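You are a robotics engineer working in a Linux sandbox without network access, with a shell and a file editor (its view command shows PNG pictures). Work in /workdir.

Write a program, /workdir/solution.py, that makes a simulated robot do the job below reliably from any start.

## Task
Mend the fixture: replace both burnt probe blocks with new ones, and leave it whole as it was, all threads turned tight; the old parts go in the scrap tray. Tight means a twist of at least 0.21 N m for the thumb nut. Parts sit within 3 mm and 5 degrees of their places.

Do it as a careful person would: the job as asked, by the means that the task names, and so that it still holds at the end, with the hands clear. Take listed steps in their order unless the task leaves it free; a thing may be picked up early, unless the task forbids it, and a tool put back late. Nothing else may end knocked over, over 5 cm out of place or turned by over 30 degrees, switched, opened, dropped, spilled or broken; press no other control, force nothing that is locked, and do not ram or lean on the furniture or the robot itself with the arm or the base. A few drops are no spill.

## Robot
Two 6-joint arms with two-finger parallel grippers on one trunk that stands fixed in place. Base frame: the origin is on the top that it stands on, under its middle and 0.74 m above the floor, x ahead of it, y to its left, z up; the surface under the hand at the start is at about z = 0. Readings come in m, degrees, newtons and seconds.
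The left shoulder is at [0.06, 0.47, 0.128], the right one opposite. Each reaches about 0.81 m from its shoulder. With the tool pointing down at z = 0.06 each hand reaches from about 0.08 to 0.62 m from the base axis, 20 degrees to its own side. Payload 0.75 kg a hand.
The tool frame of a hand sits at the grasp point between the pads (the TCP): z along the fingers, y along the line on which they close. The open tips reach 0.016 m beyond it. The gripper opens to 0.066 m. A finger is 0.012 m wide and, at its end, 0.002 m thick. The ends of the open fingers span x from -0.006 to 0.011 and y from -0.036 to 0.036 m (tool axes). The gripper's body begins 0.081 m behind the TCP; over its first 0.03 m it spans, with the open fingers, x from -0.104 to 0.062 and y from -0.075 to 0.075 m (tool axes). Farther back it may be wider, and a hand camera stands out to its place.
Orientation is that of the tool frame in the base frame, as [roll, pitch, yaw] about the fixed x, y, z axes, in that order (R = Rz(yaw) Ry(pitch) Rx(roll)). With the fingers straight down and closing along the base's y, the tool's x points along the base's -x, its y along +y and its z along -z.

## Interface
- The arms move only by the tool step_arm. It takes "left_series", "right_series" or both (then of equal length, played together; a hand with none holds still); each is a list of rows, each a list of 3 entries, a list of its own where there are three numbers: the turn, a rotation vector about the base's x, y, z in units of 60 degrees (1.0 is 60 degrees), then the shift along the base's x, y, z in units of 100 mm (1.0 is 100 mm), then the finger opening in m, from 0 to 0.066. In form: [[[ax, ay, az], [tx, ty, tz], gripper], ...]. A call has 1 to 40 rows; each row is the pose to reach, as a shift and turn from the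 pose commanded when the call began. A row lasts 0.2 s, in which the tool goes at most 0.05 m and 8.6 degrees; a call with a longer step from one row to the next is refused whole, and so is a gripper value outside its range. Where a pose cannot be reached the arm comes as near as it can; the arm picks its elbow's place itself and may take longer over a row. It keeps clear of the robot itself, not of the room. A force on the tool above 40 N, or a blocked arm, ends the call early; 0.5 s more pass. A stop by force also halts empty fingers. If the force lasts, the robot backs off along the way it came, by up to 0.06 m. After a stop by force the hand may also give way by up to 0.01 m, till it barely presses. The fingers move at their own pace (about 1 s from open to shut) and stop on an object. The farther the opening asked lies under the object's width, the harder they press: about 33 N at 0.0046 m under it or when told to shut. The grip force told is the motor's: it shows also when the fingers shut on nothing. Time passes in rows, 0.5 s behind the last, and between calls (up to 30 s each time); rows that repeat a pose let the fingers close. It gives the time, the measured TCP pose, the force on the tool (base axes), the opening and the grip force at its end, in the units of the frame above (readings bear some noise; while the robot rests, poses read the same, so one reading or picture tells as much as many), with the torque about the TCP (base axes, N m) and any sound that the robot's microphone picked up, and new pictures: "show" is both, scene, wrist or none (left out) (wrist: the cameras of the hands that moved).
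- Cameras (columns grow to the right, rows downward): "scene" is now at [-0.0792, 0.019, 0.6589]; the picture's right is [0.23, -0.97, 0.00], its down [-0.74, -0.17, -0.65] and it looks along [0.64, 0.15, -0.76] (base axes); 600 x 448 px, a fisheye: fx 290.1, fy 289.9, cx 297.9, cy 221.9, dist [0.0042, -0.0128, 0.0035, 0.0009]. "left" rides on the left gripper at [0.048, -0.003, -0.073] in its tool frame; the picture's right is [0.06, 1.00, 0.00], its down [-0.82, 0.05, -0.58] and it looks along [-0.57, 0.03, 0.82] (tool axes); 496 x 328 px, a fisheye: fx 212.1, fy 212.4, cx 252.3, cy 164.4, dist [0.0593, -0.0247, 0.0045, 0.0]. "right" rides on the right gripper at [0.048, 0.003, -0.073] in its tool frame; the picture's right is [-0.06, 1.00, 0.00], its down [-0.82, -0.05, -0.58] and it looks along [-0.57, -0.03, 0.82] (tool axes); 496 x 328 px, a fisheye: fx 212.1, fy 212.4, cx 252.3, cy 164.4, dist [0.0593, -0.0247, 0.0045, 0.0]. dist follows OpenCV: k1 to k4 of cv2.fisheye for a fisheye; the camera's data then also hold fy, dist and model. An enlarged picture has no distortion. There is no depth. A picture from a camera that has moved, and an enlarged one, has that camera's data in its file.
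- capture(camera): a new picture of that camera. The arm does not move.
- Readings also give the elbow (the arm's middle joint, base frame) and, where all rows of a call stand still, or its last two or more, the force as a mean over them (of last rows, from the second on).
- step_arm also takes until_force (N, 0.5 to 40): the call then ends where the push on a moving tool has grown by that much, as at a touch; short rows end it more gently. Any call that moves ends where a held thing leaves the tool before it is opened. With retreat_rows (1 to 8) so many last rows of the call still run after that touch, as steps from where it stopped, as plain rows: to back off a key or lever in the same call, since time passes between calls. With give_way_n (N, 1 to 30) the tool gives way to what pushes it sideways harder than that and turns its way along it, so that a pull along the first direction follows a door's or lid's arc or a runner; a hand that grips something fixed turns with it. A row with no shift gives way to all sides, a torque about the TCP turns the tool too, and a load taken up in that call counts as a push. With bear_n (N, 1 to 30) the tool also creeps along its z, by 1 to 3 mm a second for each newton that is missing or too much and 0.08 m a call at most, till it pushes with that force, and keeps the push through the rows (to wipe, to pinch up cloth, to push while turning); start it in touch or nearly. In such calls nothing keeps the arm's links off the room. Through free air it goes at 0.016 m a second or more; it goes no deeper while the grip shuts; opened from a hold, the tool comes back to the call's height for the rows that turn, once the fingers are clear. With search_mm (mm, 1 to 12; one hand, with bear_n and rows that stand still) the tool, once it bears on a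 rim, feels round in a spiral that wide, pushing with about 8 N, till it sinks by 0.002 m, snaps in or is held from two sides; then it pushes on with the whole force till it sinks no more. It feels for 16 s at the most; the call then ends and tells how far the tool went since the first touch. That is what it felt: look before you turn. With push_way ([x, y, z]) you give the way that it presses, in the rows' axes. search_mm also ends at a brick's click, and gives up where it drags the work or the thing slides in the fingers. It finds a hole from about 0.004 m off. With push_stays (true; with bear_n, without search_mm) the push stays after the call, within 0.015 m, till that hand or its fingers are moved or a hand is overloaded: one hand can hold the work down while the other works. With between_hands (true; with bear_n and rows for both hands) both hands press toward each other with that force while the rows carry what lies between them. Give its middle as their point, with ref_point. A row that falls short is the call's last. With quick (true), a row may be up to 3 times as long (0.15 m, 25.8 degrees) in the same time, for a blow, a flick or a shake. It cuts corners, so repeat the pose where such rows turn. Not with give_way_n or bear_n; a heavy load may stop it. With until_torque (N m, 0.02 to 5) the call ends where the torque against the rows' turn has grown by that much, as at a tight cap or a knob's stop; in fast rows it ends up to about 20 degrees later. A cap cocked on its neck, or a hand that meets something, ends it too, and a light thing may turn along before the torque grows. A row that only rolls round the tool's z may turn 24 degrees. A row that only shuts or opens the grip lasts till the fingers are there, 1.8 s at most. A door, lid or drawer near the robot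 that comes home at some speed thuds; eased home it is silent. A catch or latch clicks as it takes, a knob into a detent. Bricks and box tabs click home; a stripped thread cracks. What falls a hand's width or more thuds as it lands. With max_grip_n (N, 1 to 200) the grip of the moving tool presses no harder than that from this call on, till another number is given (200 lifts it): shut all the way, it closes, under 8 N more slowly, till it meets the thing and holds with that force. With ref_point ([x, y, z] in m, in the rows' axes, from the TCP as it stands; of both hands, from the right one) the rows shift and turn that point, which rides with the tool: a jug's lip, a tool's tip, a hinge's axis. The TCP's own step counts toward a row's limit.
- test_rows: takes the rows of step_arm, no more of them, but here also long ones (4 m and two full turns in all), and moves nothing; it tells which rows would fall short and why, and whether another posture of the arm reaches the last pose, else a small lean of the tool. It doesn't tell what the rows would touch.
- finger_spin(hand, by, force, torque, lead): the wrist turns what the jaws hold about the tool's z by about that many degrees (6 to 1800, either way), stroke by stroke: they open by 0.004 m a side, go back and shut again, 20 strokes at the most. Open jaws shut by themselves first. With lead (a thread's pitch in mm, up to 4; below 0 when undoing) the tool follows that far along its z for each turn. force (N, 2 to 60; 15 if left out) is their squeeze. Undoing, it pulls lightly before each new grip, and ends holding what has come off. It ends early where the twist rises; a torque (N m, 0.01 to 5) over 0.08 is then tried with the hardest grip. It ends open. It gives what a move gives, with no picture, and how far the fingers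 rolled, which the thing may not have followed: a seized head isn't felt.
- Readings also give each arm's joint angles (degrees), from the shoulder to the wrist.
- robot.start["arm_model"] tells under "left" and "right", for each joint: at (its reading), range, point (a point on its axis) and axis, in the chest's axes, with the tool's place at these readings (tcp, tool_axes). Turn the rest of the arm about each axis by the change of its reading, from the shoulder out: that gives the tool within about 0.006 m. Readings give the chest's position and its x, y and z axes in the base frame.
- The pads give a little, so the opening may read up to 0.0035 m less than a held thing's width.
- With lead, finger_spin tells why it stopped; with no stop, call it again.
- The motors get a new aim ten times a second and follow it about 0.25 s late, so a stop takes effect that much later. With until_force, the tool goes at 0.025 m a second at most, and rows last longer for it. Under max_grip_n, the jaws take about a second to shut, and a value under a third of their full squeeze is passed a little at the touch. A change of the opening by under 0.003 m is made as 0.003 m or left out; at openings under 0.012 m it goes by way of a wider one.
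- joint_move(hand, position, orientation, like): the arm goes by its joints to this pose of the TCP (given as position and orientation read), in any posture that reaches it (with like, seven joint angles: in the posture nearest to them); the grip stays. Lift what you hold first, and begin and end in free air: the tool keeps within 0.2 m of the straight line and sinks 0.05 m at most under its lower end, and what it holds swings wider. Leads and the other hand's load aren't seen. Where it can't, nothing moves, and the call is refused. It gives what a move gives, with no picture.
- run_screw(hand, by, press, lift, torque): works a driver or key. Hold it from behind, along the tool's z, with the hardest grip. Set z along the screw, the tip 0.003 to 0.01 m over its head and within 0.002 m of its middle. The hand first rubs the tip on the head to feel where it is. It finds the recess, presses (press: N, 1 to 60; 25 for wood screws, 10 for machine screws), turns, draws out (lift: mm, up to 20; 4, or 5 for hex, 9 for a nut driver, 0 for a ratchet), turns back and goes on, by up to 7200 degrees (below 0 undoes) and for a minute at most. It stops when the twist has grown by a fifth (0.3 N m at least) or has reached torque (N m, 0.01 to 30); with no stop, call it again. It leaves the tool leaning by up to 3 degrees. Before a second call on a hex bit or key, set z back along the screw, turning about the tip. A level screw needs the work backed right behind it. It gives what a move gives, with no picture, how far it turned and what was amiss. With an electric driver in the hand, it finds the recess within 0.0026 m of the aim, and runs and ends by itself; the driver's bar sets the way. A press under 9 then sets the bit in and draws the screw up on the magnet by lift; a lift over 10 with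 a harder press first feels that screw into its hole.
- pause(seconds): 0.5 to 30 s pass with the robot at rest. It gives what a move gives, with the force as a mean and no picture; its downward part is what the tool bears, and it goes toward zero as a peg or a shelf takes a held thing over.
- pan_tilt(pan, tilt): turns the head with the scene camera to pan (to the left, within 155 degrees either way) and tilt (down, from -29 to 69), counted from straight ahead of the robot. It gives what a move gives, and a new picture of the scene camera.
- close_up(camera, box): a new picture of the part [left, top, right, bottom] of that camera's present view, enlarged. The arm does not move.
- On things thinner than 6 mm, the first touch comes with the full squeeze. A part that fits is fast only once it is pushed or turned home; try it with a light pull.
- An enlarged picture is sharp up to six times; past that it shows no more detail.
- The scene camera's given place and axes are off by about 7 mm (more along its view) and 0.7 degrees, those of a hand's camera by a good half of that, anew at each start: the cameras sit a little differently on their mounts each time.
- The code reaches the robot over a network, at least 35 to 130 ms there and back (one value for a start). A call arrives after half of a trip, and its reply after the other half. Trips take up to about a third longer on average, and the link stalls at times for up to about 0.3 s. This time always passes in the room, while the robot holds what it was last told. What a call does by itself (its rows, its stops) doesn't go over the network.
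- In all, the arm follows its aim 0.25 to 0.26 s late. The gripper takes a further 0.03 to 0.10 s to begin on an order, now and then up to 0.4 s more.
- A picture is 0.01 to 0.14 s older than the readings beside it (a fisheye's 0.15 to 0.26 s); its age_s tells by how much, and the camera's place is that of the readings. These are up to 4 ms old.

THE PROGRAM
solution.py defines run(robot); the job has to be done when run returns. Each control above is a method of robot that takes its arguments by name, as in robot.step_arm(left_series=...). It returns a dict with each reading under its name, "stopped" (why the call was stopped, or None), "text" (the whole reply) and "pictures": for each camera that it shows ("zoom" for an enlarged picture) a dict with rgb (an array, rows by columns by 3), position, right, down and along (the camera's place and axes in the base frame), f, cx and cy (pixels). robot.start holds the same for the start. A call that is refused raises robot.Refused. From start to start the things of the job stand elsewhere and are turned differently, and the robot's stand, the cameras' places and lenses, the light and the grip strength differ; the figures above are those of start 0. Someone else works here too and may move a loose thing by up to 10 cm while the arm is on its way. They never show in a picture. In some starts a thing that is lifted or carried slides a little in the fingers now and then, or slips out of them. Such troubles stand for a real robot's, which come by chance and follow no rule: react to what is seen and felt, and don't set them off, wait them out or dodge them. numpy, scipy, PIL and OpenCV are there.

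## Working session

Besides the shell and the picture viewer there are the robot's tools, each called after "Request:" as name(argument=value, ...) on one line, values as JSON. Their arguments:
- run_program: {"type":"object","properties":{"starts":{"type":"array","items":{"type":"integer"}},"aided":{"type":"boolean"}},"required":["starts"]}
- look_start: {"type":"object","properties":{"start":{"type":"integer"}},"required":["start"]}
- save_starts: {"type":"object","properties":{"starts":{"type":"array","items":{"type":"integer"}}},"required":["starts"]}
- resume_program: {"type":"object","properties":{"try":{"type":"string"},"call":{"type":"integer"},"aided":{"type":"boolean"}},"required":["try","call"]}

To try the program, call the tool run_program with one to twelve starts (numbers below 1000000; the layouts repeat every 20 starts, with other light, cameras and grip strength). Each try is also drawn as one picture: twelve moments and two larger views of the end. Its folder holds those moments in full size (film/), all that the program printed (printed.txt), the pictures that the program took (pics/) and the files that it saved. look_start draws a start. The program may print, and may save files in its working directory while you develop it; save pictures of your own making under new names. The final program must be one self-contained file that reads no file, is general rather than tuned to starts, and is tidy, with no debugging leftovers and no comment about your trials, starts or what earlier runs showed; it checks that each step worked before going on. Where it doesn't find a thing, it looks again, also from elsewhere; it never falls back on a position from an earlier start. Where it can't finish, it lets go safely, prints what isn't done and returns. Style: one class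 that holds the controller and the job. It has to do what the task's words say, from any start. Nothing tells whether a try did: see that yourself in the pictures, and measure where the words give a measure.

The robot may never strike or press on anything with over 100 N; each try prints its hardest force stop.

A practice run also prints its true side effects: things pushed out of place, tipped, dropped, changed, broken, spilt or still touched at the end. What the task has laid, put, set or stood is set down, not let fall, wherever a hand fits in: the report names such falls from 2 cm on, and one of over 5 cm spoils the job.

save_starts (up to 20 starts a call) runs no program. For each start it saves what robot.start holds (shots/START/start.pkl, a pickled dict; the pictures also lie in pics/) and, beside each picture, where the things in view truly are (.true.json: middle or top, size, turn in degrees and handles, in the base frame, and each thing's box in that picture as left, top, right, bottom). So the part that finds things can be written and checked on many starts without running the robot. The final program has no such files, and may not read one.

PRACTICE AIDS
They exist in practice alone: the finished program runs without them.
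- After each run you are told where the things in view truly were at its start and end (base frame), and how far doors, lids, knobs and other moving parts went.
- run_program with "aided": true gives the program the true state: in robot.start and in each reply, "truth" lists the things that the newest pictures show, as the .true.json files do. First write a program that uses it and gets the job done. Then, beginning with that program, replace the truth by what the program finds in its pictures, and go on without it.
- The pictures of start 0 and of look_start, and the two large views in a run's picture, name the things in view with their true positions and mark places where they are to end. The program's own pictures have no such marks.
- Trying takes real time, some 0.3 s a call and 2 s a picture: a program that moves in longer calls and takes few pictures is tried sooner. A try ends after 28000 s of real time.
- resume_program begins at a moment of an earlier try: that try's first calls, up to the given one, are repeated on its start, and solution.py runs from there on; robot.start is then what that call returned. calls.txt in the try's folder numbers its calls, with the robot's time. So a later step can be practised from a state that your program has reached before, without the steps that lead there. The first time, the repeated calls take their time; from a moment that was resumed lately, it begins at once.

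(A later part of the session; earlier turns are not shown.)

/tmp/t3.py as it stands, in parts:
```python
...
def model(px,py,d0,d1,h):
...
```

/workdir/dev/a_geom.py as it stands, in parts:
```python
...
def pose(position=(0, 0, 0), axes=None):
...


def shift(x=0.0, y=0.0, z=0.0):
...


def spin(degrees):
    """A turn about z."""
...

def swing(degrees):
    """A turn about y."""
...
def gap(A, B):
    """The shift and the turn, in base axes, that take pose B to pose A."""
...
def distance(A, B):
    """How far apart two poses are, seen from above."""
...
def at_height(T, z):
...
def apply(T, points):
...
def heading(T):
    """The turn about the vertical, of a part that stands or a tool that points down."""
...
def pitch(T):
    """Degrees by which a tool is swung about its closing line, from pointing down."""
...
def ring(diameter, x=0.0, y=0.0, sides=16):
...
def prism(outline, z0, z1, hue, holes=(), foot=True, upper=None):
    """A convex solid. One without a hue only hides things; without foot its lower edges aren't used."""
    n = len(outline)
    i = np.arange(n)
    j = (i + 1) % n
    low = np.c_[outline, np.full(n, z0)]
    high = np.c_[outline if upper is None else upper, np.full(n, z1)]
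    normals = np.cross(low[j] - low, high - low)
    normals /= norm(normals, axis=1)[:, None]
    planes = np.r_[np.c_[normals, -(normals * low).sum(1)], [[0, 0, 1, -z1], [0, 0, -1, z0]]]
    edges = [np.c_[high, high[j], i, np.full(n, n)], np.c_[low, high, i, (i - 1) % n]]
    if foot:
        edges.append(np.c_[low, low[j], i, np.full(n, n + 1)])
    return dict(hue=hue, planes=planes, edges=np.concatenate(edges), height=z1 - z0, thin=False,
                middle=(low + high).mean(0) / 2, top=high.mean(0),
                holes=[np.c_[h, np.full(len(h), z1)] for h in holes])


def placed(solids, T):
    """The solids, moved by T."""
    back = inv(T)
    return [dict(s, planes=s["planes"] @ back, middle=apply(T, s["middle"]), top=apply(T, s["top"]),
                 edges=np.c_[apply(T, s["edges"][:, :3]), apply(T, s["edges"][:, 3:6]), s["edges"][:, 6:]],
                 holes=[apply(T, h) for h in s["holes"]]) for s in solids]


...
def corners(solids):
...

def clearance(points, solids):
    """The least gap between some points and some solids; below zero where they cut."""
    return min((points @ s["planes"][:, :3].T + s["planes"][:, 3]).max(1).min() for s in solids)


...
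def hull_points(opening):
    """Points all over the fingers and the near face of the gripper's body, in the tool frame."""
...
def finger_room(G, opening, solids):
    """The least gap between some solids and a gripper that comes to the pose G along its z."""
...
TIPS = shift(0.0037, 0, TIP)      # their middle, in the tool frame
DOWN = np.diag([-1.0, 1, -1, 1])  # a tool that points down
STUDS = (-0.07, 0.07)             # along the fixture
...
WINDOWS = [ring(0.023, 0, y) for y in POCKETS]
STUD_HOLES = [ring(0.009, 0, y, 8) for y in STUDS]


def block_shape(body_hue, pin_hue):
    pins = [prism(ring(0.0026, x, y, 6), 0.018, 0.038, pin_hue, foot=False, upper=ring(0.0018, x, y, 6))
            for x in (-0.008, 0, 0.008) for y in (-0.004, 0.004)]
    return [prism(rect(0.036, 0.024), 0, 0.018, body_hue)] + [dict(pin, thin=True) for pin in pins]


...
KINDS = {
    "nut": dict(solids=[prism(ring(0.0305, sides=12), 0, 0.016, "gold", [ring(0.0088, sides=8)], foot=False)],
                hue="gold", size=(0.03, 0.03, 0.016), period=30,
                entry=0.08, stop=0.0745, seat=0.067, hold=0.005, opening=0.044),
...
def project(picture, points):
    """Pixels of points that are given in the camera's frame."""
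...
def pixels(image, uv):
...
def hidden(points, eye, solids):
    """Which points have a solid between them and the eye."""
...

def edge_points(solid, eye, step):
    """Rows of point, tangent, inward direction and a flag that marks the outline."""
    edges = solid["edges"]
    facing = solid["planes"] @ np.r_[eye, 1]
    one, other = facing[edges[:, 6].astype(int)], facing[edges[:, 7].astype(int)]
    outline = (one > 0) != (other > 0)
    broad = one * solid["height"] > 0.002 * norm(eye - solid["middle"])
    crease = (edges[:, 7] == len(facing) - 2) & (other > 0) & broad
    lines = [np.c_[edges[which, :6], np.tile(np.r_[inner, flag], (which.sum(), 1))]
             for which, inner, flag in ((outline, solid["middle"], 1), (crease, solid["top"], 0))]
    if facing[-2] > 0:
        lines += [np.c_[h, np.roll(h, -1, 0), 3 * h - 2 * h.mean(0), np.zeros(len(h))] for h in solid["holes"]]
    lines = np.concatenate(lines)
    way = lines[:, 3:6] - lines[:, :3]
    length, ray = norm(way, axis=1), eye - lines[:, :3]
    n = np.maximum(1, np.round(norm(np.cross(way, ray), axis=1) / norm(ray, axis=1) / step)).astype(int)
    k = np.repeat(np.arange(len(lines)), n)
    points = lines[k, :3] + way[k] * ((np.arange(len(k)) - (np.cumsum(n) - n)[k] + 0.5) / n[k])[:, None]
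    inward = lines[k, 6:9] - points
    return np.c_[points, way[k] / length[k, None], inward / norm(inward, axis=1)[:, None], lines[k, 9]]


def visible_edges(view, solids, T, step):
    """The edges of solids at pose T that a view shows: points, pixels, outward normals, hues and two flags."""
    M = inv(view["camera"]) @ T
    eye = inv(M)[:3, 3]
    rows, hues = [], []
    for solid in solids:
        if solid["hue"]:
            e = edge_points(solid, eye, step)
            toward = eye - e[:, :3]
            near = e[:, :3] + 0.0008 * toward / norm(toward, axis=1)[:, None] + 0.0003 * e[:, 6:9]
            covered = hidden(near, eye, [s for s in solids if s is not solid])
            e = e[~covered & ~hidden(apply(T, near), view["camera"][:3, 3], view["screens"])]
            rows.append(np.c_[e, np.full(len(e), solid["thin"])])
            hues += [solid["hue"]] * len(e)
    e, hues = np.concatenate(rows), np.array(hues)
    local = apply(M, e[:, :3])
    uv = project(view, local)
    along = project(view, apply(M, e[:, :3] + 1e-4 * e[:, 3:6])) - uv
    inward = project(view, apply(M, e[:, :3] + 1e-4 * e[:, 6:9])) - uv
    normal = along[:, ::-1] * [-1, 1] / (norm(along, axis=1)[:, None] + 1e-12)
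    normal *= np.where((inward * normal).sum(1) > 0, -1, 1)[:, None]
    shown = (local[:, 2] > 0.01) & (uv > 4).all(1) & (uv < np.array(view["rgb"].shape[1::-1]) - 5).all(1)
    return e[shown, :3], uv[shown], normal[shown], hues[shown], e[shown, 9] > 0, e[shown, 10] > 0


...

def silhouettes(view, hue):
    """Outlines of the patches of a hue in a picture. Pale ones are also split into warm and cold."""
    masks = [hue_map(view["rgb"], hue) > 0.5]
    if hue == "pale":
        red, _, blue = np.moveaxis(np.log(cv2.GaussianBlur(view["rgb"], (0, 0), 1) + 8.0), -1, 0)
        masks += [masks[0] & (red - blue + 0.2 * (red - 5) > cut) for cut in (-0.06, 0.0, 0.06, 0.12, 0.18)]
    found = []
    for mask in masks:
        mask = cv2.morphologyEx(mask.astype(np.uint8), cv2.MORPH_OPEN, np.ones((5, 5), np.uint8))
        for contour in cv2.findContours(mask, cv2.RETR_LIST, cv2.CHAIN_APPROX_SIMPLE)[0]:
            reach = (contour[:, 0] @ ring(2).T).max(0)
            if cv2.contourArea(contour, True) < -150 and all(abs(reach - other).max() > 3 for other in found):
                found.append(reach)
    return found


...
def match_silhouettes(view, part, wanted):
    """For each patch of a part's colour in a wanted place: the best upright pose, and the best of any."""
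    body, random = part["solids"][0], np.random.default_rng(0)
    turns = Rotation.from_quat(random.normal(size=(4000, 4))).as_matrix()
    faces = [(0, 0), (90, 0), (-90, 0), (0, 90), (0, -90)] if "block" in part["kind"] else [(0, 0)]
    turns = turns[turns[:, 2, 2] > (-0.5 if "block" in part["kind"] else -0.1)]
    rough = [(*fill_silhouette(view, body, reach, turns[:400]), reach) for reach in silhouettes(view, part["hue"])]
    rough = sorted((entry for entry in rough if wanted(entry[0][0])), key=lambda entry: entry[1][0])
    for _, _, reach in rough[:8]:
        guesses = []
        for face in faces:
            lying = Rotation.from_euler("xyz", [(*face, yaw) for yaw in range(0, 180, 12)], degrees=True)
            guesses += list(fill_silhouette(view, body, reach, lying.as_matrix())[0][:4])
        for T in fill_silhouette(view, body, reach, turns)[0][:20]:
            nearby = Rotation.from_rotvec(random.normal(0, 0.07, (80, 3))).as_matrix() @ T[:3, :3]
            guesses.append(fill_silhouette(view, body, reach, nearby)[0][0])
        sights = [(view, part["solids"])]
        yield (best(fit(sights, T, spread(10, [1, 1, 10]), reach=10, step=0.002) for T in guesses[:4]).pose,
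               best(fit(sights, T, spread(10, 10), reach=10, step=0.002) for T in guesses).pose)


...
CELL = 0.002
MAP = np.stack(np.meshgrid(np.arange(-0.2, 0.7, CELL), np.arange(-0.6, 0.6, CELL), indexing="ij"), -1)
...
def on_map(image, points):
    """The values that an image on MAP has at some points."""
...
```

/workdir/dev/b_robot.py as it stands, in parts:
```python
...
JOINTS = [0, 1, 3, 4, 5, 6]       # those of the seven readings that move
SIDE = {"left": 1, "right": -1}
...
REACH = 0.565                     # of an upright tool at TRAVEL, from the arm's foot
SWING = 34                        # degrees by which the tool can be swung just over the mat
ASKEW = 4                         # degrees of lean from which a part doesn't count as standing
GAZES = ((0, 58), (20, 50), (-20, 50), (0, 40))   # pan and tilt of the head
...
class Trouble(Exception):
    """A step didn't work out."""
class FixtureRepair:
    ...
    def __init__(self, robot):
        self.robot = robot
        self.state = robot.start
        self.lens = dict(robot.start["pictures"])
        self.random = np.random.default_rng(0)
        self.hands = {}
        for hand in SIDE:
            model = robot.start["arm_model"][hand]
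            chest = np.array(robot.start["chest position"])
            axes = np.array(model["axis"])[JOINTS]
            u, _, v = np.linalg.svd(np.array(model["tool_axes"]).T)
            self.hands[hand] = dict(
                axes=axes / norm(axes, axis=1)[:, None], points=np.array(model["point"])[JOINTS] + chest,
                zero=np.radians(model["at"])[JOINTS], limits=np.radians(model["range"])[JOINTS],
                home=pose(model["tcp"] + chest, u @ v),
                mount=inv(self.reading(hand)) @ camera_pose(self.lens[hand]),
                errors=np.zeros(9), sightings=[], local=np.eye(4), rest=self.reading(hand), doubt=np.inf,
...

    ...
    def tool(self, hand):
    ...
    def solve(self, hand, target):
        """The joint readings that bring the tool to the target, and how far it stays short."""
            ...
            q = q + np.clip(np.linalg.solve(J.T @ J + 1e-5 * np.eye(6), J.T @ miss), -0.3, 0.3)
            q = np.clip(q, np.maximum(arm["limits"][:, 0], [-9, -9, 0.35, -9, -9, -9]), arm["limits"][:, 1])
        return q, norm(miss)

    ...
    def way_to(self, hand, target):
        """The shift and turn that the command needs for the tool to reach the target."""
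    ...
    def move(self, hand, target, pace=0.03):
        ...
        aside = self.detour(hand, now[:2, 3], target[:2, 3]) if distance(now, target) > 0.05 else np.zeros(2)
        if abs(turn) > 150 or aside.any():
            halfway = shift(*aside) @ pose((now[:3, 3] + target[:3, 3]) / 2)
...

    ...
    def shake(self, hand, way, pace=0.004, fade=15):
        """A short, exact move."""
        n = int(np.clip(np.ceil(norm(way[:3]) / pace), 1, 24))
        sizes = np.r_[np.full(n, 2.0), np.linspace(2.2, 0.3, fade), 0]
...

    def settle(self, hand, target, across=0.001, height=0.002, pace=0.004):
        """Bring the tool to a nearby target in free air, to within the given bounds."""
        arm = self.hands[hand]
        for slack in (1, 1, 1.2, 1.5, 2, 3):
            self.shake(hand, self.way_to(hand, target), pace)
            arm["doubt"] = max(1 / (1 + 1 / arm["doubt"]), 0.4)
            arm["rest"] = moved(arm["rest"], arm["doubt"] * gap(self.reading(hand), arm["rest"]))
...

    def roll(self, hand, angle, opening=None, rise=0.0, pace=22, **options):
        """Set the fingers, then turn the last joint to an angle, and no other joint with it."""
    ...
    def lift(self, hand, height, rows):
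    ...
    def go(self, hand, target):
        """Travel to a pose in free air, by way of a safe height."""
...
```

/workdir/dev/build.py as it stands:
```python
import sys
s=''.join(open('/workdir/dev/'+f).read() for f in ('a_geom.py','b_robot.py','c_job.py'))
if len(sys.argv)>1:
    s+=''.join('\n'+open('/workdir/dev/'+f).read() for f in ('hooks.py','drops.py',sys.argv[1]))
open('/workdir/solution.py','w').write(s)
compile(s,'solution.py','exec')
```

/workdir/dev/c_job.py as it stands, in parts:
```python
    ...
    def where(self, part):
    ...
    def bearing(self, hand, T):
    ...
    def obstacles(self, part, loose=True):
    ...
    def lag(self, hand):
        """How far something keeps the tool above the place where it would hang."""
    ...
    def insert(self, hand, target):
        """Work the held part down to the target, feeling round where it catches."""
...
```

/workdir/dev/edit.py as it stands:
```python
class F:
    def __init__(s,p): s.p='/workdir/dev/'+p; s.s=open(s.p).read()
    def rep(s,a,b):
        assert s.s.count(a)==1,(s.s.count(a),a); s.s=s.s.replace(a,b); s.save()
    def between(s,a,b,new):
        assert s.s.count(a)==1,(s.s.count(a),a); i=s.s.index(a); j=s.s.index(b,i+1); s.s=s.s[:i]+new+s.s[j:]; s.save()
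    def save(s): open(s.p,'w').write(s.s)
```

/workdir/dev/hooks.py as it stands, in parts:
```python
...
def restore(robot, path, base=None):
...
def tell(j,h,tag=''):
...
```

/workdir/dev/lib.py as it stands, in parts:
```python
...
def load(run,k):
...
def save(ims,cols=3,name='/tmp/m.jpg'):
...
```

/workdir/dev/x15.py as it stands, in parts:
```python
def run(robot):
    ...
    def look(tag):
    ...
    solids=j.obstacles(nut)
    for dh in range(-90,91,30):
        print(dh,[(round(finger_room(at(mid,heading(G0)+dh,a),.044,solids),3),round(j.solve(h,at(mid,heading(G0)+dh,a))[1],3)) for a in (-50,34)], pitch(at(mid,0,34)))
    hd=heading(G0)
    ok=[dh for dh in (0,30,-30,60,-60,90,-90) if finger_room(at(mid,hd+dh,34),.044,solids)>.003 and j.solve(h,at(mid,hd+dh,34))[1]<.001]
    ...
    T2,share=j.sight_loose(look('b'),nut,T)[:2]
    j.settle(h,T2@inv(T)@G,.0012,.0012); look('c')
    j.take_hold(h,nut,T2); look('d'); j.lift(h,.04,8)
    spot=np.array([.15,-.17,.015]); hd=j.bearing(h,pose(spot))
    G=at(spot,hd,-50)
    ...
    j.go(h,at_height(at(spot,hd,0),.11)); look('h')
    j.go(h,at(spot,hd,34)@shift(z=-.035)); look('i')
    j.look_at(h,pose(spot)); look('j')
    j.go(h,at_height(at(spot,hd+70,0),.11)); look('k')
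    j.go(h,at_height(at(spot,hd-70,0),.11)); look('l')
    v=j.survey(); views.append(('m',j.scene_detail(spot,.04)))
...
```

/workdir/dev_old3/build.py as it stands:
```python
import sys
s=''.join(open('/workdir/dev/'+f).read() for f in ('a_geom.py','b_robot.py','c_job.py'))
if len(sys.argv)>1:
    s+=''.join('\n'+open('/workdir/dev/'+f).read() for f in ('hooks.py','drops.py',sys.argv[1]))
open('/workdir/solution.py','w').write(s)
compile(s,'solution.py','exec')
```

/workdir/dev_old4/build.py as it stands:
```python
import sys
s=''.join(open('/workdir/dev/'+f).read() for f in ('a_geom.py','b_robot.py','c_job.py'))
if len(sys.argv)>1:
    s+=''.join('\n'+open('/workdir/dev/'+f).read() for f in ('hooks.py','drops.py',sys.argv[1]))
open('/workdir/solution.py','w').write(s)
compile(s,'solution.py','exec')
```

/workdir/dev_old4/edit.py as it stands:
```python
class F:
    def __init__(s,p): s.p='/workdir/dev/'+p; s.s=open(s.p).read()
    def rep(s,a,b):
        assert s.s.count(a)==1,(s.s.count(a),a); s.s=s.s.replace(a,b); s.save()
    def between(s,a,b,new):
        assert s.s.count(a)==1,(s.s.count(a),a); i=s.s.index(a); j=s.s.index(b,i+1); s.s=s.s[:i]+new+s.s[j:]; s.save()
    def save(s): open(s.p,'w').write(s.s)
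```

View /tmp/m.jpg

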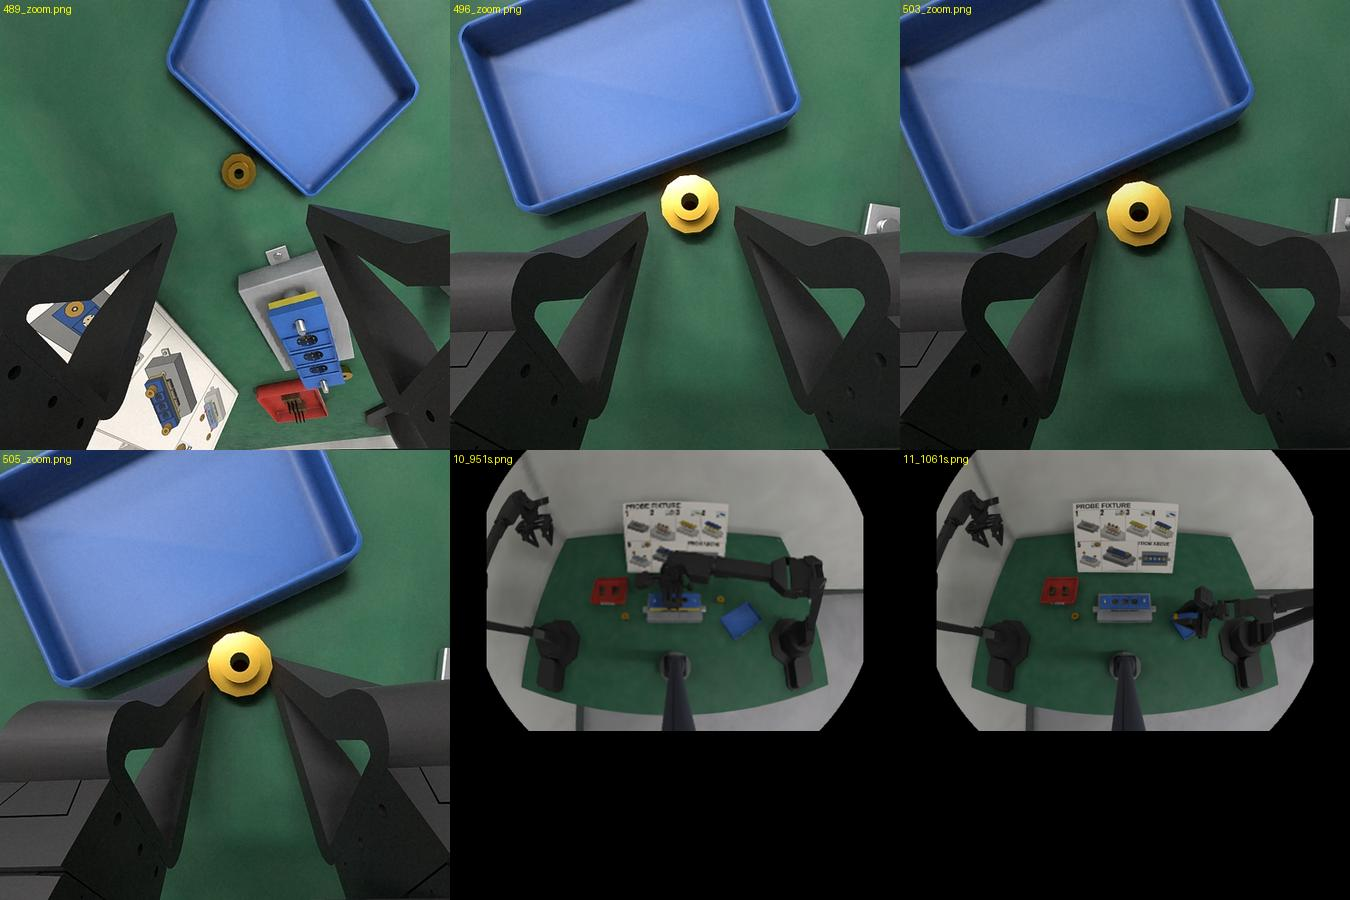

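```bash
cd /workdir
cd dev; python3 - <<'E'
from edit import F
f=F('x15.py')
f.rep("spot=np.array([.15,-.17,.015]); hd=j.bearing(h,pose(spot))","spot=np.array([.32,-.22,.015]); hd=j.bearing(h,pose(spot))+100")
f.rep("    for dh in range(-90,91,30):\n        print(dh,[(round(finger_room(at(mid,heading(G0)+dh,a),.044,solids),3),round(j.solve(h,at(mid,heading(G0)+dh,a))[1],3)) for a in (-50,34)], pitch(at(mid,0,34)))\n","")
f.rep("j.settle(h,T2@inv(T)@G,.0012,.0012); look('c')","j.shake(h,j.way_to(h,T2@inv(T)@G)); tell(j,h); look('c')")
f.rep("j.go(h,at(spot,hd,34)@shift(z=-.035)); look('i')","j.go(h,at(spot,hd,17)@shift(z=-.035)); look('i')")
f.rep("j.go(h,at_height(at(spot,hd+70,0),.11)); look('k')","j.go(h,at_height(at(spot,hd-180,0),.11)); look('k')")
E
cat > /tmp/o1.py <<'E'
import sys,pickle
src=''.join(open('/workdir/dev/'+f).read() for f in ('a_geom.py','b_robot.py','c_job.py','hooks.py'))
exec(src)
class R: start={}
j=restore(R,'031_start31/ck/431.pkl'); h='right'
nut=[p for p in j.parts if p['kind']=='nut' and p['seen'] and distance(p['pose'],shift(.225,-.217))<.03][0]
def at(mid,head,a,depth=.002): return pose(mid)@spin(head)@DOWN@swing(a)@shift(z=depth)@inv(TIPS)
for spot in ([.32,-.22,.015],[.3,-.3,.015],[.14,-.15,.015]):
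  spot=np.array(spot); hd=j.bearing(h,pose(spot))
  for d in range(-150,151,30):
    print(d,end=' ')
    for a in (-50,34):
        G=at(spot,hd+d,a); q,m=j.solve(h,G)
        print(a,np.degrees(q).round(),round(m,4),round(finger_room(G,.044,j.obstacles(nut)),3),round(on_map(j.headroom,apply(G,hull_points(.044))).min(),3),end=' | ')
    print()
E
python3 /tmp/o1.py
```

```text
-150 -50 [ 52.  44.  76. -17. 108. 162.] 0.0 0.005 0.0 | 34 [ 30.   4. 138.  62.  26.  83.] 0.0 0.018 0.028 | 
-120 -50 [ 61.  37.  90. -31.  94. 148.] 0.0 0.006 0.004 | 34 [ 24.  12. 126.  48.  47.  66.] 0.0 0.037 0.002 | 
-90 -50 [ 67.  27. 109. -46.  77. 139.] 0.0 0.006 0.026 | 34 [ 25.  21. 111.  36.  66.  52.] 0.0 0.059 0.0 | 
-60 -50 [ 69.  17. 128. -67.  57. 136.] 0.0 0.013 0.062 | 34 [29. 29. 97. 24. 81. 37.] 0.0 0.075 0.0 | 
-30 -50 [  63.    7.  144. -102.   37.  143.] 0.0 0.015 0.072 | 34 [36. 34. 87. 12. 92. 20.] 0.0 0.057 0.0 | 
0 -50 [ 43.   3. 152.   1. -24.  -0.] 0.0 0.015 0.06 | 34 [43. 36. 83. -0. 96.  1.] 0.0 0.049 0.0 | 
30 -50 [  24.    7.  144.  102.   37. -142.] 0.0 0.015 0.026 | 34 [ 51.  34.  87. -13.  92. -18.] 0.0 0.012 0.0 | 
60 -50 [  17.   17.  128.   66.   57. -135.] 0.0 0.033 0.002 | 34 [ 57.  29.  97. -24.  81. -36.] 0.0 -0.005 0.004 | 
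90 -50 [  19.   27.  109.   46.   76. -138.] 0.0 0.061 0.0 | 34 [ 62.  21. 111. -36.  66. -51.] 0.0 -0.005 0.028 | 
120 -50 [  26.   37.   90.   31.   94. -146.] 0.0 0.08 0.0 | 34 [ 62.  12. 126. -49.  48. -64.] 0.0 0.004 0.064 | 
150 -50 [  34.   44.   76.   17.  108. -160.] 0.0 0.062 0.0 | 34 [ 56.   4. 138. -62.  26. -81.] 0.0 0.018 0.072 | 
-150 -50 [ 45.  34.  96. -15.  99. 166.] 0.0 0.03 0.004 | 34 [ 17.  -6. 150.  66.  27.  75.] 0.0 0.01 0.038 | 
-120 -50 [ 55.  28. 107. -29.  88. 154.] 0.0 0.02 0.028 | 34 [ 11.   3. 139.  50.  47.  59.] 0.0 0.018 0.078 | 
-90 -50 [ 63.  20. 123. -45.  74. 146.] 0.0 0.009 0.053 | 34 [ 12.  12. 126.  36.  63.  46.] 0.0 0.022 0.055 | 
-60 -50 [ 67.  10. 140. -65.  58. 144.] 0.0 0.012 0.072 | 34 [ 18.  19. 113.  24.  75.  33.] 0.0 0.032 0.039 | 
-30 -50 [  62.   -0.  157. -100.   41.  149.] 0.0 0.015 0.066 | 34 [ 26.  24. 105.  12.  84.  18.] 0.0 0.042 0.0 | 
0 -50 [ 35.  -7. 165.   1. -27.  -0.] 0.0 0.011 0.086 | 34 [ 35.  26. 102.   0.  87.   1.] 0.0 0.04 0.0 | 
30 -50 [   8.   -1.  157.  101.   41. -148.] 0.0 0.01 0.069 | 34 [ 43.  24. 105. -12.  84. -16.] 0.0 0.029 0.0 | 
60 -50 [   2.    9.  140.   65.   58. -143.] 0.0 0.018 0.08 | 34 [ 51.  19. 113. -24.  75. -31.] 0.0 0.019 0.028 | 
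90 -50 [   6.   19.  123.   45.   74. -145.] 0.0 0.023 0.055 | 34 [ 57.  12. 125. -36.  63. -44.] 0.0 0.011 0.052 | 
120 -50 [  14.   28.  107.   30.   88. -152.] 0.0 0.033 0.041 | 34 [ 59.   3. 139. -50.  47. -57.] 0.0 0.015 0.074 | 
150 -50 [  24.   33.   96.   15.   99. -164.] 0.0 0.042 0.0 | 34 [ 52.  -6. 150. -66.  28. -73.] 0.0 0.018 0.041 | 
-150 -50 [ 85.  39.  86. -16. 103. 164.] 0.0 -0.0 0.017 | 34 [ 60.  -1. 144.  64.  26.  79.] 0.0 0.009 0.072 | 
-120 -50 [ 93.  32.  99. -31.  91. 151.] 0.0 0.013 0.039 | 34 [ 53.   8. 132.  49.  47.  63.] 0.0 0.007 0.102 | 
-90 -50 [101.  24. 116. -46.  75. 143.] 0.0 0.015 0.017 | 34 [ 55.  17. 118.  35.  64.  49.] 0.0 0.004 0.104 | 
-60 -50 [104.  13. 134. -67.  57. 140.] 0.0 0.007 0.05 | 34 [ 60.  24. 105.  24.  78.  35.] 0.0 -0.002 0.09 | 
-30 -50 [  97.    4.  151. -103.   39.  146.] 0.0 0.002 0.074 | 34 [67. 30. 96. 12. 88. 19.] 0.0 -0.006 0.074 | 
0 -50 [ 74.  -1. 158.  -1. -26.   1.] 0.0 0.003 0.092 | 34 [75. 31. 92. -0. 91.  1.] 0.0 -0.006 0.043 | 
30 -50 [  52.    4.  150.  102.   39. -145.] 0.0 0.007 0.102 | 34 [ 83.  30.  96. -12.  88. -17.] 0.0 0.003 0.0 | 
60 -50 [  46.   13.  134.   66.   57. -139.] 0.0 0.005 0.12 | 34 [ 90.  24. 105. -24.  78. -34.] 0.0 0.014 0.007 | 
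90 -50 [  49.   24.  115.   45.   75. -141.] 0.0 0.002 0.124 | 34 [ 95.  17. 118. -36.  64. -48.] 0.0 0.014 0.0 | 
120 -50 [  56.   32.   98.   30.   91. -149.] 0.0 -0.004 0.088 | 34 [ 96.   8. 132. -50.  47. -61.] 0.0 0.008 0.05 | 
150 -50 [  65.   39.   86.   16.  103. -162.] 0.0 -0.004 0.074 | 34 [ 90.  -1. 144. -65.  26. -77.] 0.0 0.004 0.074 | 
```

```bash
cd /workdir; cat > /tmp/o2.py <<'E'
import sys,pickle,glob
src=''.join(open('/workdir/dev/'+f).read() for f in ('a_geom.py','b_robot.py','c_job.py','hooks.py'))
exec(src)
class R: start={}
ims=[]
for d in sorted(glob.glob('/workdir/runs/031_*'))[:8]:
    ck=sorted(glob.glob(d+'/ck/*.pkl'),key=lambda f:int(f.split('/')[-1][:-4]))
    j=restore(R,ck[len(ck)//2].split('runs/')[1])
    im=np.dstack([np.clip(j.headroom/.25*255,0,255),j.mat*120,(j.headroom>.1)*100]).astype(np.uint8)
    for h in SIDE:
        c=((j.hands[h]['points'][0,:2]-MAP[0,0])/CELL).astype(int)
        for r in (.3,.5): cv2.circle(im,(int(c[1]),int(c[0])),int(r/CELL),(255,255,255),1)
    im=cv2.resize(im[::-1,::-1].copy(),None,fx=.6,fy=.6); ims.append(im)
M=np.vstack([np.hstack(ims[:4]),np.hstack(ims[4:])]); cv2.imwrite('/tmp/m.jpg',M[...,::-1])
E
python3 /tmp/o2.py
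```

```text
(no output)
```

View /tmp/m.jpg

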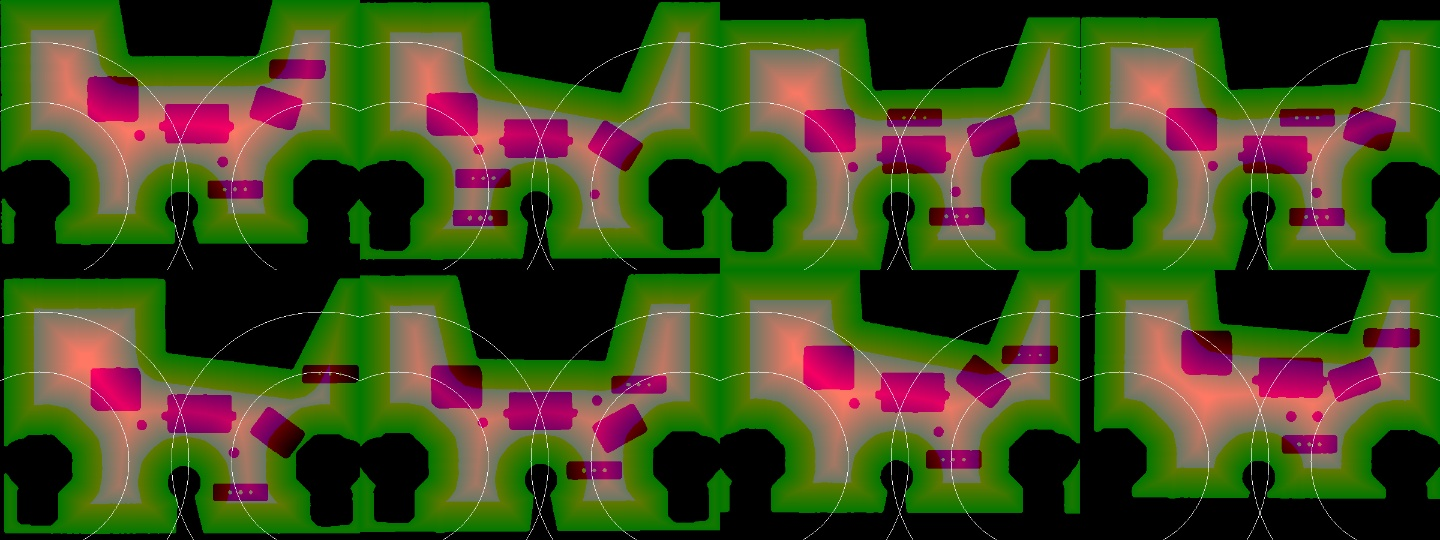

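```bash
cd /workdir/dev; python3 - <<'E'
from edit import F
f=F('x15.py')
f.rep("spot=np.array([.32,-.22,.015]); hd=j.bearing(h,pose(spot))+100","spot=np.array([.03,-.16,.015]); hd=j.bearing(h,pose(spot))-90")
f.rep("j.go(h,at_height(at(spot,hd-180,0),.11)); look('k')","j.go(h,at_height(at(spot,hd+180,0),.11)); look('k')")
f.rep("j.go(h,at_height(at(spot,hd-70,0),.11)); look('l')","j.go(h,at_height(at(spot,hd+135,0),.11)); look('l')")
E
sed -i 's/for spot in .*/for spot in ([.03,-.16,.015],):/' /tmp/o1.py; python3 /tmp/o1.py; cd ..; python3 dev/build.py x15.py
```

```text
-150 -50 [104.  36.  92. -16. 101. 165.] 0.0 0.072 0.0 | 34 [ 77.  -3. 147.  65.  27.  76.] 0.0 0.018 0.058 | 
-120 -50 [114.  30. 104. -30.  89. 152.] 0.0 0.062 0.002 | 34 [ 71.   5. 136.  49.  47.  60.] 0.0 0.018 0.058 | 
-90 -50 [121.  21. 120. -46.  74. 145.] 0.0 0.049 0.03 | 34 [ 73.  14. 122.  35.  64.  47.] 0.0 0.004 0.031 | 
-60 -50 [125.  11. 138. -66.  57. 142.] 0.0 0.037 0.046 | 34 [ 78.  22. 110.  23.  77.  33.] 0.0 0.004 0.017 | 
-30 -50 [ 118.    1.  154. -103.   40.  148.] 0.0 0.026 0.081 | 34 [ 86.  27. 101.  12.  86.  18.] 0.0 0.006 0.0 | 
0 -50 [ 93.  -4. 162.  -2. -27.   1.] 0.0 0.015 0.102 | 34 [94. 29. 98. -0. 89.  0.] 0.0 0.064 0.0 | 
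30 -50 [  69.    2.  154.  100.   40. -146.] 0.0 0.015 0.086 | 34 [103.  27. 101. -12.  85. -17.] 0.0 0.072 0.0 | 
60 -50 [  63.   12.  137.   65.   58. -141.] 0.0 0.015 0.057 | 34 [110.  22. 110. -24.  76. -32.] 0.0 0.062 0.0 | 
90 -50 [  67.   21.  119.   45.   75. -143.] 0.0 0.015 0.032 | 34 [115.  14. 123. -36.  63. -46.] 0.0 0.046 0.031 | 
120 -50 [  75.   30.  103.   29.   90. -151.] 0.0 0.018 0.016 | 34 [117.   5. 136. -50.  47. -59.] 0.0 0.038 0.042 | 
150 -50 [  84.   36.   92.   15.  101. -163.] 0.0 0.02 0.0 | 34 [110.  -4. 148. -67.  26. -75.] 0.0 0.026 0.059 | 
```

Request:
resume_program(try="031_start31", call=431)

```text
start 31: the program ran to its end; ended at 1098 s after 54 calls; force stops 0; side effects: none; picture: runs/033_start31/film.png
truly, at the start (base frame, m): probe block middle [0.156, -0.232, 0.023], turned -61.0 degrees; probe block middle [0.225, 0.0, 0.049], turned -90.0 degrees; probe block middle [0.185, -0.284, 0.023], turned -61.0 degrees; guide plate middle [0.225, 0.0, 0.053], turned -90.0 degrees; nest plate middle [0.225, 0.0, 0.063], turned -90.0 degrees; thumb nut middle [0.225, 0.07, 0.075], turned -90.0 degrees; thumb nut middle [0.225, -0.07, 0.075], turned -90.0 degrees; burnt probe block middle [0.225, 0.034, 0.049], turned -90.0 degrees; burnt probe block middle [0.225, -0.034, 0.049], turned -90.0 degrees; scrap tray inside top [0.305, 0.27, 0.004], turned -90.0 degrees; leaflet middle [0.498, -0.006, 0.133], turned -91.0 degrees; block tray middle [0.171, -0.258, 0.008], turned -61.0 degrees; scrap tray middle [0.305, 0.27, 0.013], turned -90.0 degrees
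truly, at the end (base frame, m): probe block middle [0.225, 0.0, 0.049], turned -90.0 degrees; probe block middle [0.225, -0.034, 0.049], turned -90.0 degrees; guide plate middle [0.225, 0.0, 0.053], turned -90.0 degrees; nest plate middle [0.225, 0.0, 0.063], turned -90.0 degrees; thumb nut middle [0.19, 0.187, 0.008], turned -131.0 degrees; thumb nut middle [0.027, -0.155, 0.014], turned 95.0 degrees; burnt probe block middle [0.303, 0.244, 0.023], turned -90.0 degrees; burnt probe block middle [0.303, 0.303, 0.023], turned -90.0 degrees; scrap tray inside top [0.305, 0.27, 0.004], turned -90.0 degrees; scrap tray middle [0.305, 0.27, 0.013], turned -90.0 degrees; block tray middle [0.171, -0.258, 0.008], turned -61.0 degrees
   [434] fit#1 sight_loose share 0.89 d [-0.68 -0.14 -0.52  0.   -0.04  2.02] [ 225. -219.   -8.] lean 0 merit 0.52
   [434] search_view nut True [ 225.11 -218.94   -8.19] lean 0 heading 43
   [440] t=1026.4 settle right n=2 ok=True miss [-0.85 -0.01  0.9   0.04  0.09 -0.07]
   [441] fit#2 sight_loose share 0.67 d [-1.55  0.41  2.87  0.04 -0.1   1.49] [ 225. -219.   -5.] lean 0 merit 0.37
  [442]  t 1031.3 q [42.3, 23.2, 0.0, 108.2, 19.0, 78.1, 27.3] w 0.0436 F 0.1 [5.5, 3.6, 7.2] [-0.31, 0.08, 0.11] lag [ 3.16 -0.    2.4   0.12 -0.47 -0.62]
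room 0.0494636433118866 (array([ 2.12,  0.37,  2.1 , -0.8 ,  1.29,  2.53]), np.float64(5.319870363436367e-07))
   [453] t=1050.8 settle right n=2 ok=True miss [-1.48  0.43 -0.06  0.1  -0.13  0.16]
   [456] lower 1.7 lag 4.2
== [485] t=1097.8
```

```bash
cd /workdir; cat > /tmp/n4.py <<'E'
import sys; sys.path.insert(0,'/workdir/dev')
exec(open('/workdir/dev/lib.py').read())
V=pickle.load(open('runs/033_start31/v.pkl','rb'))
ims=[]
for tag,view in V[4:]:
    mid=np.array([.027,-.155,.015]) if tag!='e' else np.array([.03,-.16,.06])
    loc=apply(inv(view['camera']),mid); uv=project(view,loc)
    h=int(view['f']*0.04/norm(loc)); x,y=uv.astype(int)
    im=np.pad(view['rgb'],((300,300),(300,300),(0,0)))[y-h+300:y+h+300,x-h+300:x+h+300]
    im=cv2.resize(im,(400,400),interpolation=cv2.INTER_CUBIC).copy()
    cv2.putText(im,f'{tag} d={norm(loc)*1000:.0f}',(4,14),0,.45,(255,0,0))
    ims.append(im)
save(ims,3)
E
python3 /tmp/n4.py
```

```text
(no output)
```

View /tmp/m.jpg

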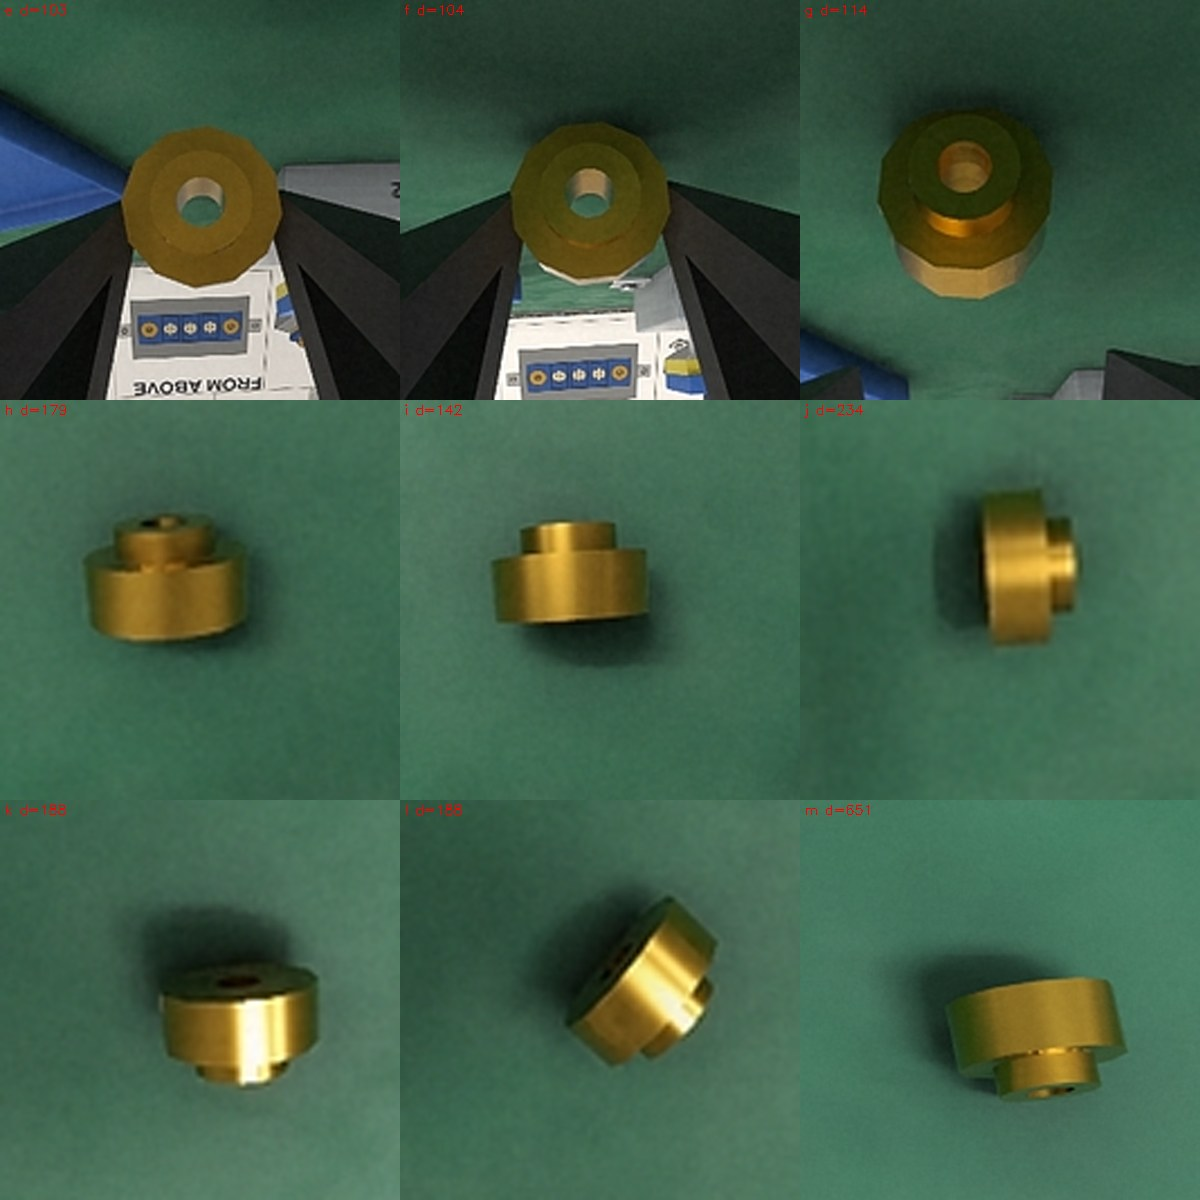

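```bash
cd /workdir/dev
python3 - <<'E'
from edit import F
f=F('a_geom.py')
f.rep('''edges=np.concatenate(edges), height=z1 - z0, thin=False,
                middle=(low + high).mean(0) / 2, top=high.mean(0),
                holes=[np.c_[h, np.full(len(h), z1)] for h in holes])''','''edges=np.concatenate(edges), height=z1 - z0, thin=False, shiny=False,
                middle=(low + high).mean(0) / 2, holes=[np.c_[h, np.full(len(h), z1)] for h in holes])''')
f.rep('''middle=apply(T, s["middle"]), top=apply(T, s["top"]),
                 edges=np.c_[apply(T, s["edges"][:, :3]), apply(T, s["edges"][:, 3:6]), s["edges"][:, 6:]],
                 holes=[apply(T, h) for h in s["holes"]]) for s in solids]''','''middle=apply(T, s["middle"]), holes=[apply(T, h) for h in s["holes"]],
                 edges=np.c_[apply(T, s["edges"][:, :3]), apply(T, s["edges"][:, 3:6]), s["edges"][:, 6:]])
            for s in solids]''')
f.rep('''def clearance(points, solids):''','''def resting(solids, T, point):
    """The pose, turned like T, in which solids stand on a point with their middle over it."""
    x, y, _ = apply(T, solids[0]["middle"])
    return pose(point - np.array([x, y, apply(T, corners(solids))[:, 2].min()])) @ T


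def clearance(points, solids):''')
f.rep('''def block_shape(''','''FLIP = shift(z=0.021) @ swing(180)  # turns a nut over, about the middle of its head


def nut_shape():
    hole = [ring(0.0088, sides=8)]
    head = prism(ring(0.0305, sides=12), 0.005, 0.016, "gold", hole)
    collar = prism(ring(0.018, sides=12), 0.016, 0.021, "gold", hole, foot=False)
    return [dict(head, shiny=True)] + placed([dict(collar, shiny=True, thin=True)], FLIP)


def block_shape(''')
f.rep('''STUD_HOLES = [ring(0.009, 0, y, 8) for y in STUDS]


FLIP''','''STUD_HOLES = [ring(0.009, 0, y, 8) for y in STUDS]
FLIP''')
f.rep('''dict(solids=[prism(ring(0.0305, sides=12), 0, 0.016, "gold", [ring(0.0088, sides=8)], foot=False)],
                hue="gold", size''','''dict(solids=nut_shape(), hue="gold", size''')
f.between('def edge_points(','def visible_edges(','''def edge_points(solid, eye, up, step):
    """Rows of point, tangent, inward direction and a flag that marks the outline."""
    edges, normals = solid["edges"], solid["planes"][:, :3]
    wall, other = edges[:, 6:].astype(int).T
    toward = eye - solid["middle"]
    facing = solid["planes"] @ np.r_[eye, 1] / norm(toward)
    shows, at_end = facing > 0, other >= len(facing) - 2
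    outline = shows[wall] != shows[other]
    used = outline | (at_end & shows[other] & (facing[wall] * solid["height"] > 0.002))
    if solid["shiny"]:  # faces that mirror the mat don't stand out from it
        shows &= 2 * (normals @ toward) * (normals @ up) - toward @ up > -0.3 * norm(toward)
        used = np.where(at_end, shows[wall] != shows[other], outline)
    lines = [np.c_[edges[:, :6], -normals[np.where(shows[other], wall, other)], outline][used]]
    if shows[-2]:
        lines += [np.c_[h, np.roll(h, -1, 0), (h - h.mean(0)) / norm(h[0] - h.mean(0)), np.zeros(len(h))]
                  for h in solid["holes"]]
    lines = np.concatenate(lines)
    way = lines[:, 3:6] - lines[:, :3]
    length, ray = norm(way, axis=1), eye - lines[:, :3]
    n = np.maximum(1, np.round(norm(np.cross(way, ray), axis=1) / norm(ray, axis=1) / step)).astype(int)
    k = np.repeat(np.arange(len(lines)), n)
    points = lines[k, :3] + way[k] * ((np.arange(len(k)) - (np.cumsum(n) - n)[k] + 0.5) / n[k])[:, None]
    return np.c_[points, way[k] / length[k, None], lines[k, 6:]]


''')
f.rep("e = edge_points(solid, eye, step)","e = edge_points(solid, eye, T[2, :3], step)")
f.rep('''def silhouettes(view, hue):''','''def right_way_up(view, T):
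    """The pose of a nut, turned over if need be: one end is plain, on the other the collar's edge shows."""
    eye = apply(inv(T), view["camera"][:3, 3])
    if abs(eye[2]) < 0.6 * norm(eye):
        return T
    plain = T if eye[2] > 0 else T @ FLIP
    spokes = ring(2, sides=48)[:, None] * np.arange(0.0065, 0.013, 0.0004)[:, None]
    spokes = apply(plain, np.dstack([spokes, np.full(spokes.shape[:2], 0.016)]))
    light = pixels(view["rgb"], project(view, apply(inv(view["camera"]), spokes))).mean(2)
    light = uniform_filter1d(np.log(light + 20), 3, axis=0, mode="wrap")
    kinks = abs(light[:, :-6] + light[:, 6:] - 2 * light[:, 3:-3]).max(1)
    kinks[hidden(spokes[:, -1], view["camera"][:3, 3], view["screens"])] = 0
    return plain @ FLIP if np.percentile(kinks, 75) > 0.17 else plain


def silhouettes(view, hue):''')
f.rep('''[(0, 0), (90, 0), (-90, 0), (0, 90), (0, -90)] if "block" in part["kind"] else [(0, 0)]''','''[(0, 0)] if "plate" in part["kind"] else [(0, 0), (90, 0), (-90, 0), (0, 90), (0, -90)]''')

f=F('b_robot.py')
f.rep('''SWING = 34                        # degrees by which the tool can be swung just over the mat
''','''SWINGS = np.linspace(-50, 34, 11) # degrees by which the tool can be swung just over the mat
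''')
f.rep('''            q = np.clip(q, np.maximum(arm["limits"][:, 0], [-9, -9, 0.35, -9, -9, -9]), arm["limits"][:, 1])
''','''            q = np.clip(q, *arm["limits"].T)
''')
f.rep('''            u, _, v = np.linalg.svd(np.array(model["tool_axes"]).T)
''','''            limits = np.radians(model["range"])[JOINTS]
            limits[2], limits[4, 0] = (0.35, 2.65), 0.3  # elbow and wrist are kept from straightening or folding
            u, _, v = np.linalg.svd(np.array(model["tool_axes"]).T)
''')
f.rep('''zero=np.radians(model["at"])[JOINTS], limits=np.radians(model["range"])[JOINTS],
                home=pose(model["tcp"] + chest, u @ v),''','''zero=np.radians(model["at"])[JOINTS], limits=limits, home=pose(model["tcp"] + chest, u @ v),''')
f.rep("if abs(turn) > 150 or aside.any():","if abs(turn) + abs(pitch(now)) + abs(pitch(target)) > 150 or aside.any():")
f.rep("n = int(np.clip(np.ceil(norm(way[:3]) / pace), 1, 24))","n = int(np.clip(np.ceil(max(norm(way[:3]) / pace, np.degrees(norm(way[3:])) / 3)), 1, 24))")
f.rep('''        """Bring the tool to a nearby target in free air, to within the given bounds."""
''','''        """Bring the tool to a nearby target, to within the given bounds or till it touches something."""
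''')
f.rep('''            arm["doubt"] = max(1 / (1 + 1''','''            if self.state[hand + "_wrist_force"][2] > 6:
                if norm(gap(target, self.tool(hand))[:3]) > 0.005:
                    raise Trouble("something is in the hand's way")
                return self.lift(hand, self.lag(hand) / 2, 1)
            arm["doubt"] = max(1 / (1 + 1''')
E
grep -n '"top"\|SWING\b\|free_spot\|landing_pose\|carry_pose' *.py | grep -v '^x\|^vis'
```

```text
c_job.py:28:    def free_spot(self, part, hands):
c_job.py:204:    def carry_pose(self, hand, T):
c_job.py:210:    def landing_pose(self, hand, T):
c_job.py:212:        arm, G = self.hands[hand], self.carry_pose(hand, T)
c_job.py:213:        G = G @ swing(np.clip(pitch(G), -SWING, SWING) - pitch(G))
c_job.py:239:            for angle, depth in grid(span(SWING, SWING / 4), [0.006, 0.0035, 0.001, -0.0015]):
c_job.py:243:                    yield (1.5 * max(need - SWING, 0) + 0.3 * need + 0.2 * abs(angle) + 30 * abs(line[2])
c_job.py:332:        self.go(hand, shift(z=0.045) @ self.landing_pose(hand, T))
c_job.py:334:        target = self.landing_pose(hand, T)
c_job.py:421:        self.go(hand, at_height(self.carry_pose(hand, home), TRAVEL))
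c_job.py:424:            if abs(pitch(self.carry_pose(hand, home))) > 24:
c_job.py:426:            self.settle(hand, shift(z=0.004) @ above @ self.carry_pose(hand, home), 0.002, 0.003, pace=0.006)
c_job.py:431:            self.settle(hand, above @ self.carry_pose(hand, home), 0.0005, 0.0025)
c_job.py:432:            self.insert(hand, self.carry_pose(hand, home))
c_job.py:437:            self.lift(hand, self.way_to(hand, above @ self.carry_pose(hand, home))[2], 10)
c_job.py:520:            self.set_down(hand, self.free_spot(part, [hand] if direct else SIDE))
c_job.py:526:        self.set_down(hand, self.free_spot(part, [hand]))
c_job.py:581:                self.set_down(hand, self.free_spot(part, [hand]))
drops.py:8:            G=j.carry_pose(hand,j.fixture@shift(x,y,z)@spin(turn))@swing(sw)
hooks.py:105:_after('free_spot', lambda j, r, *a: show(r)[:2])
```

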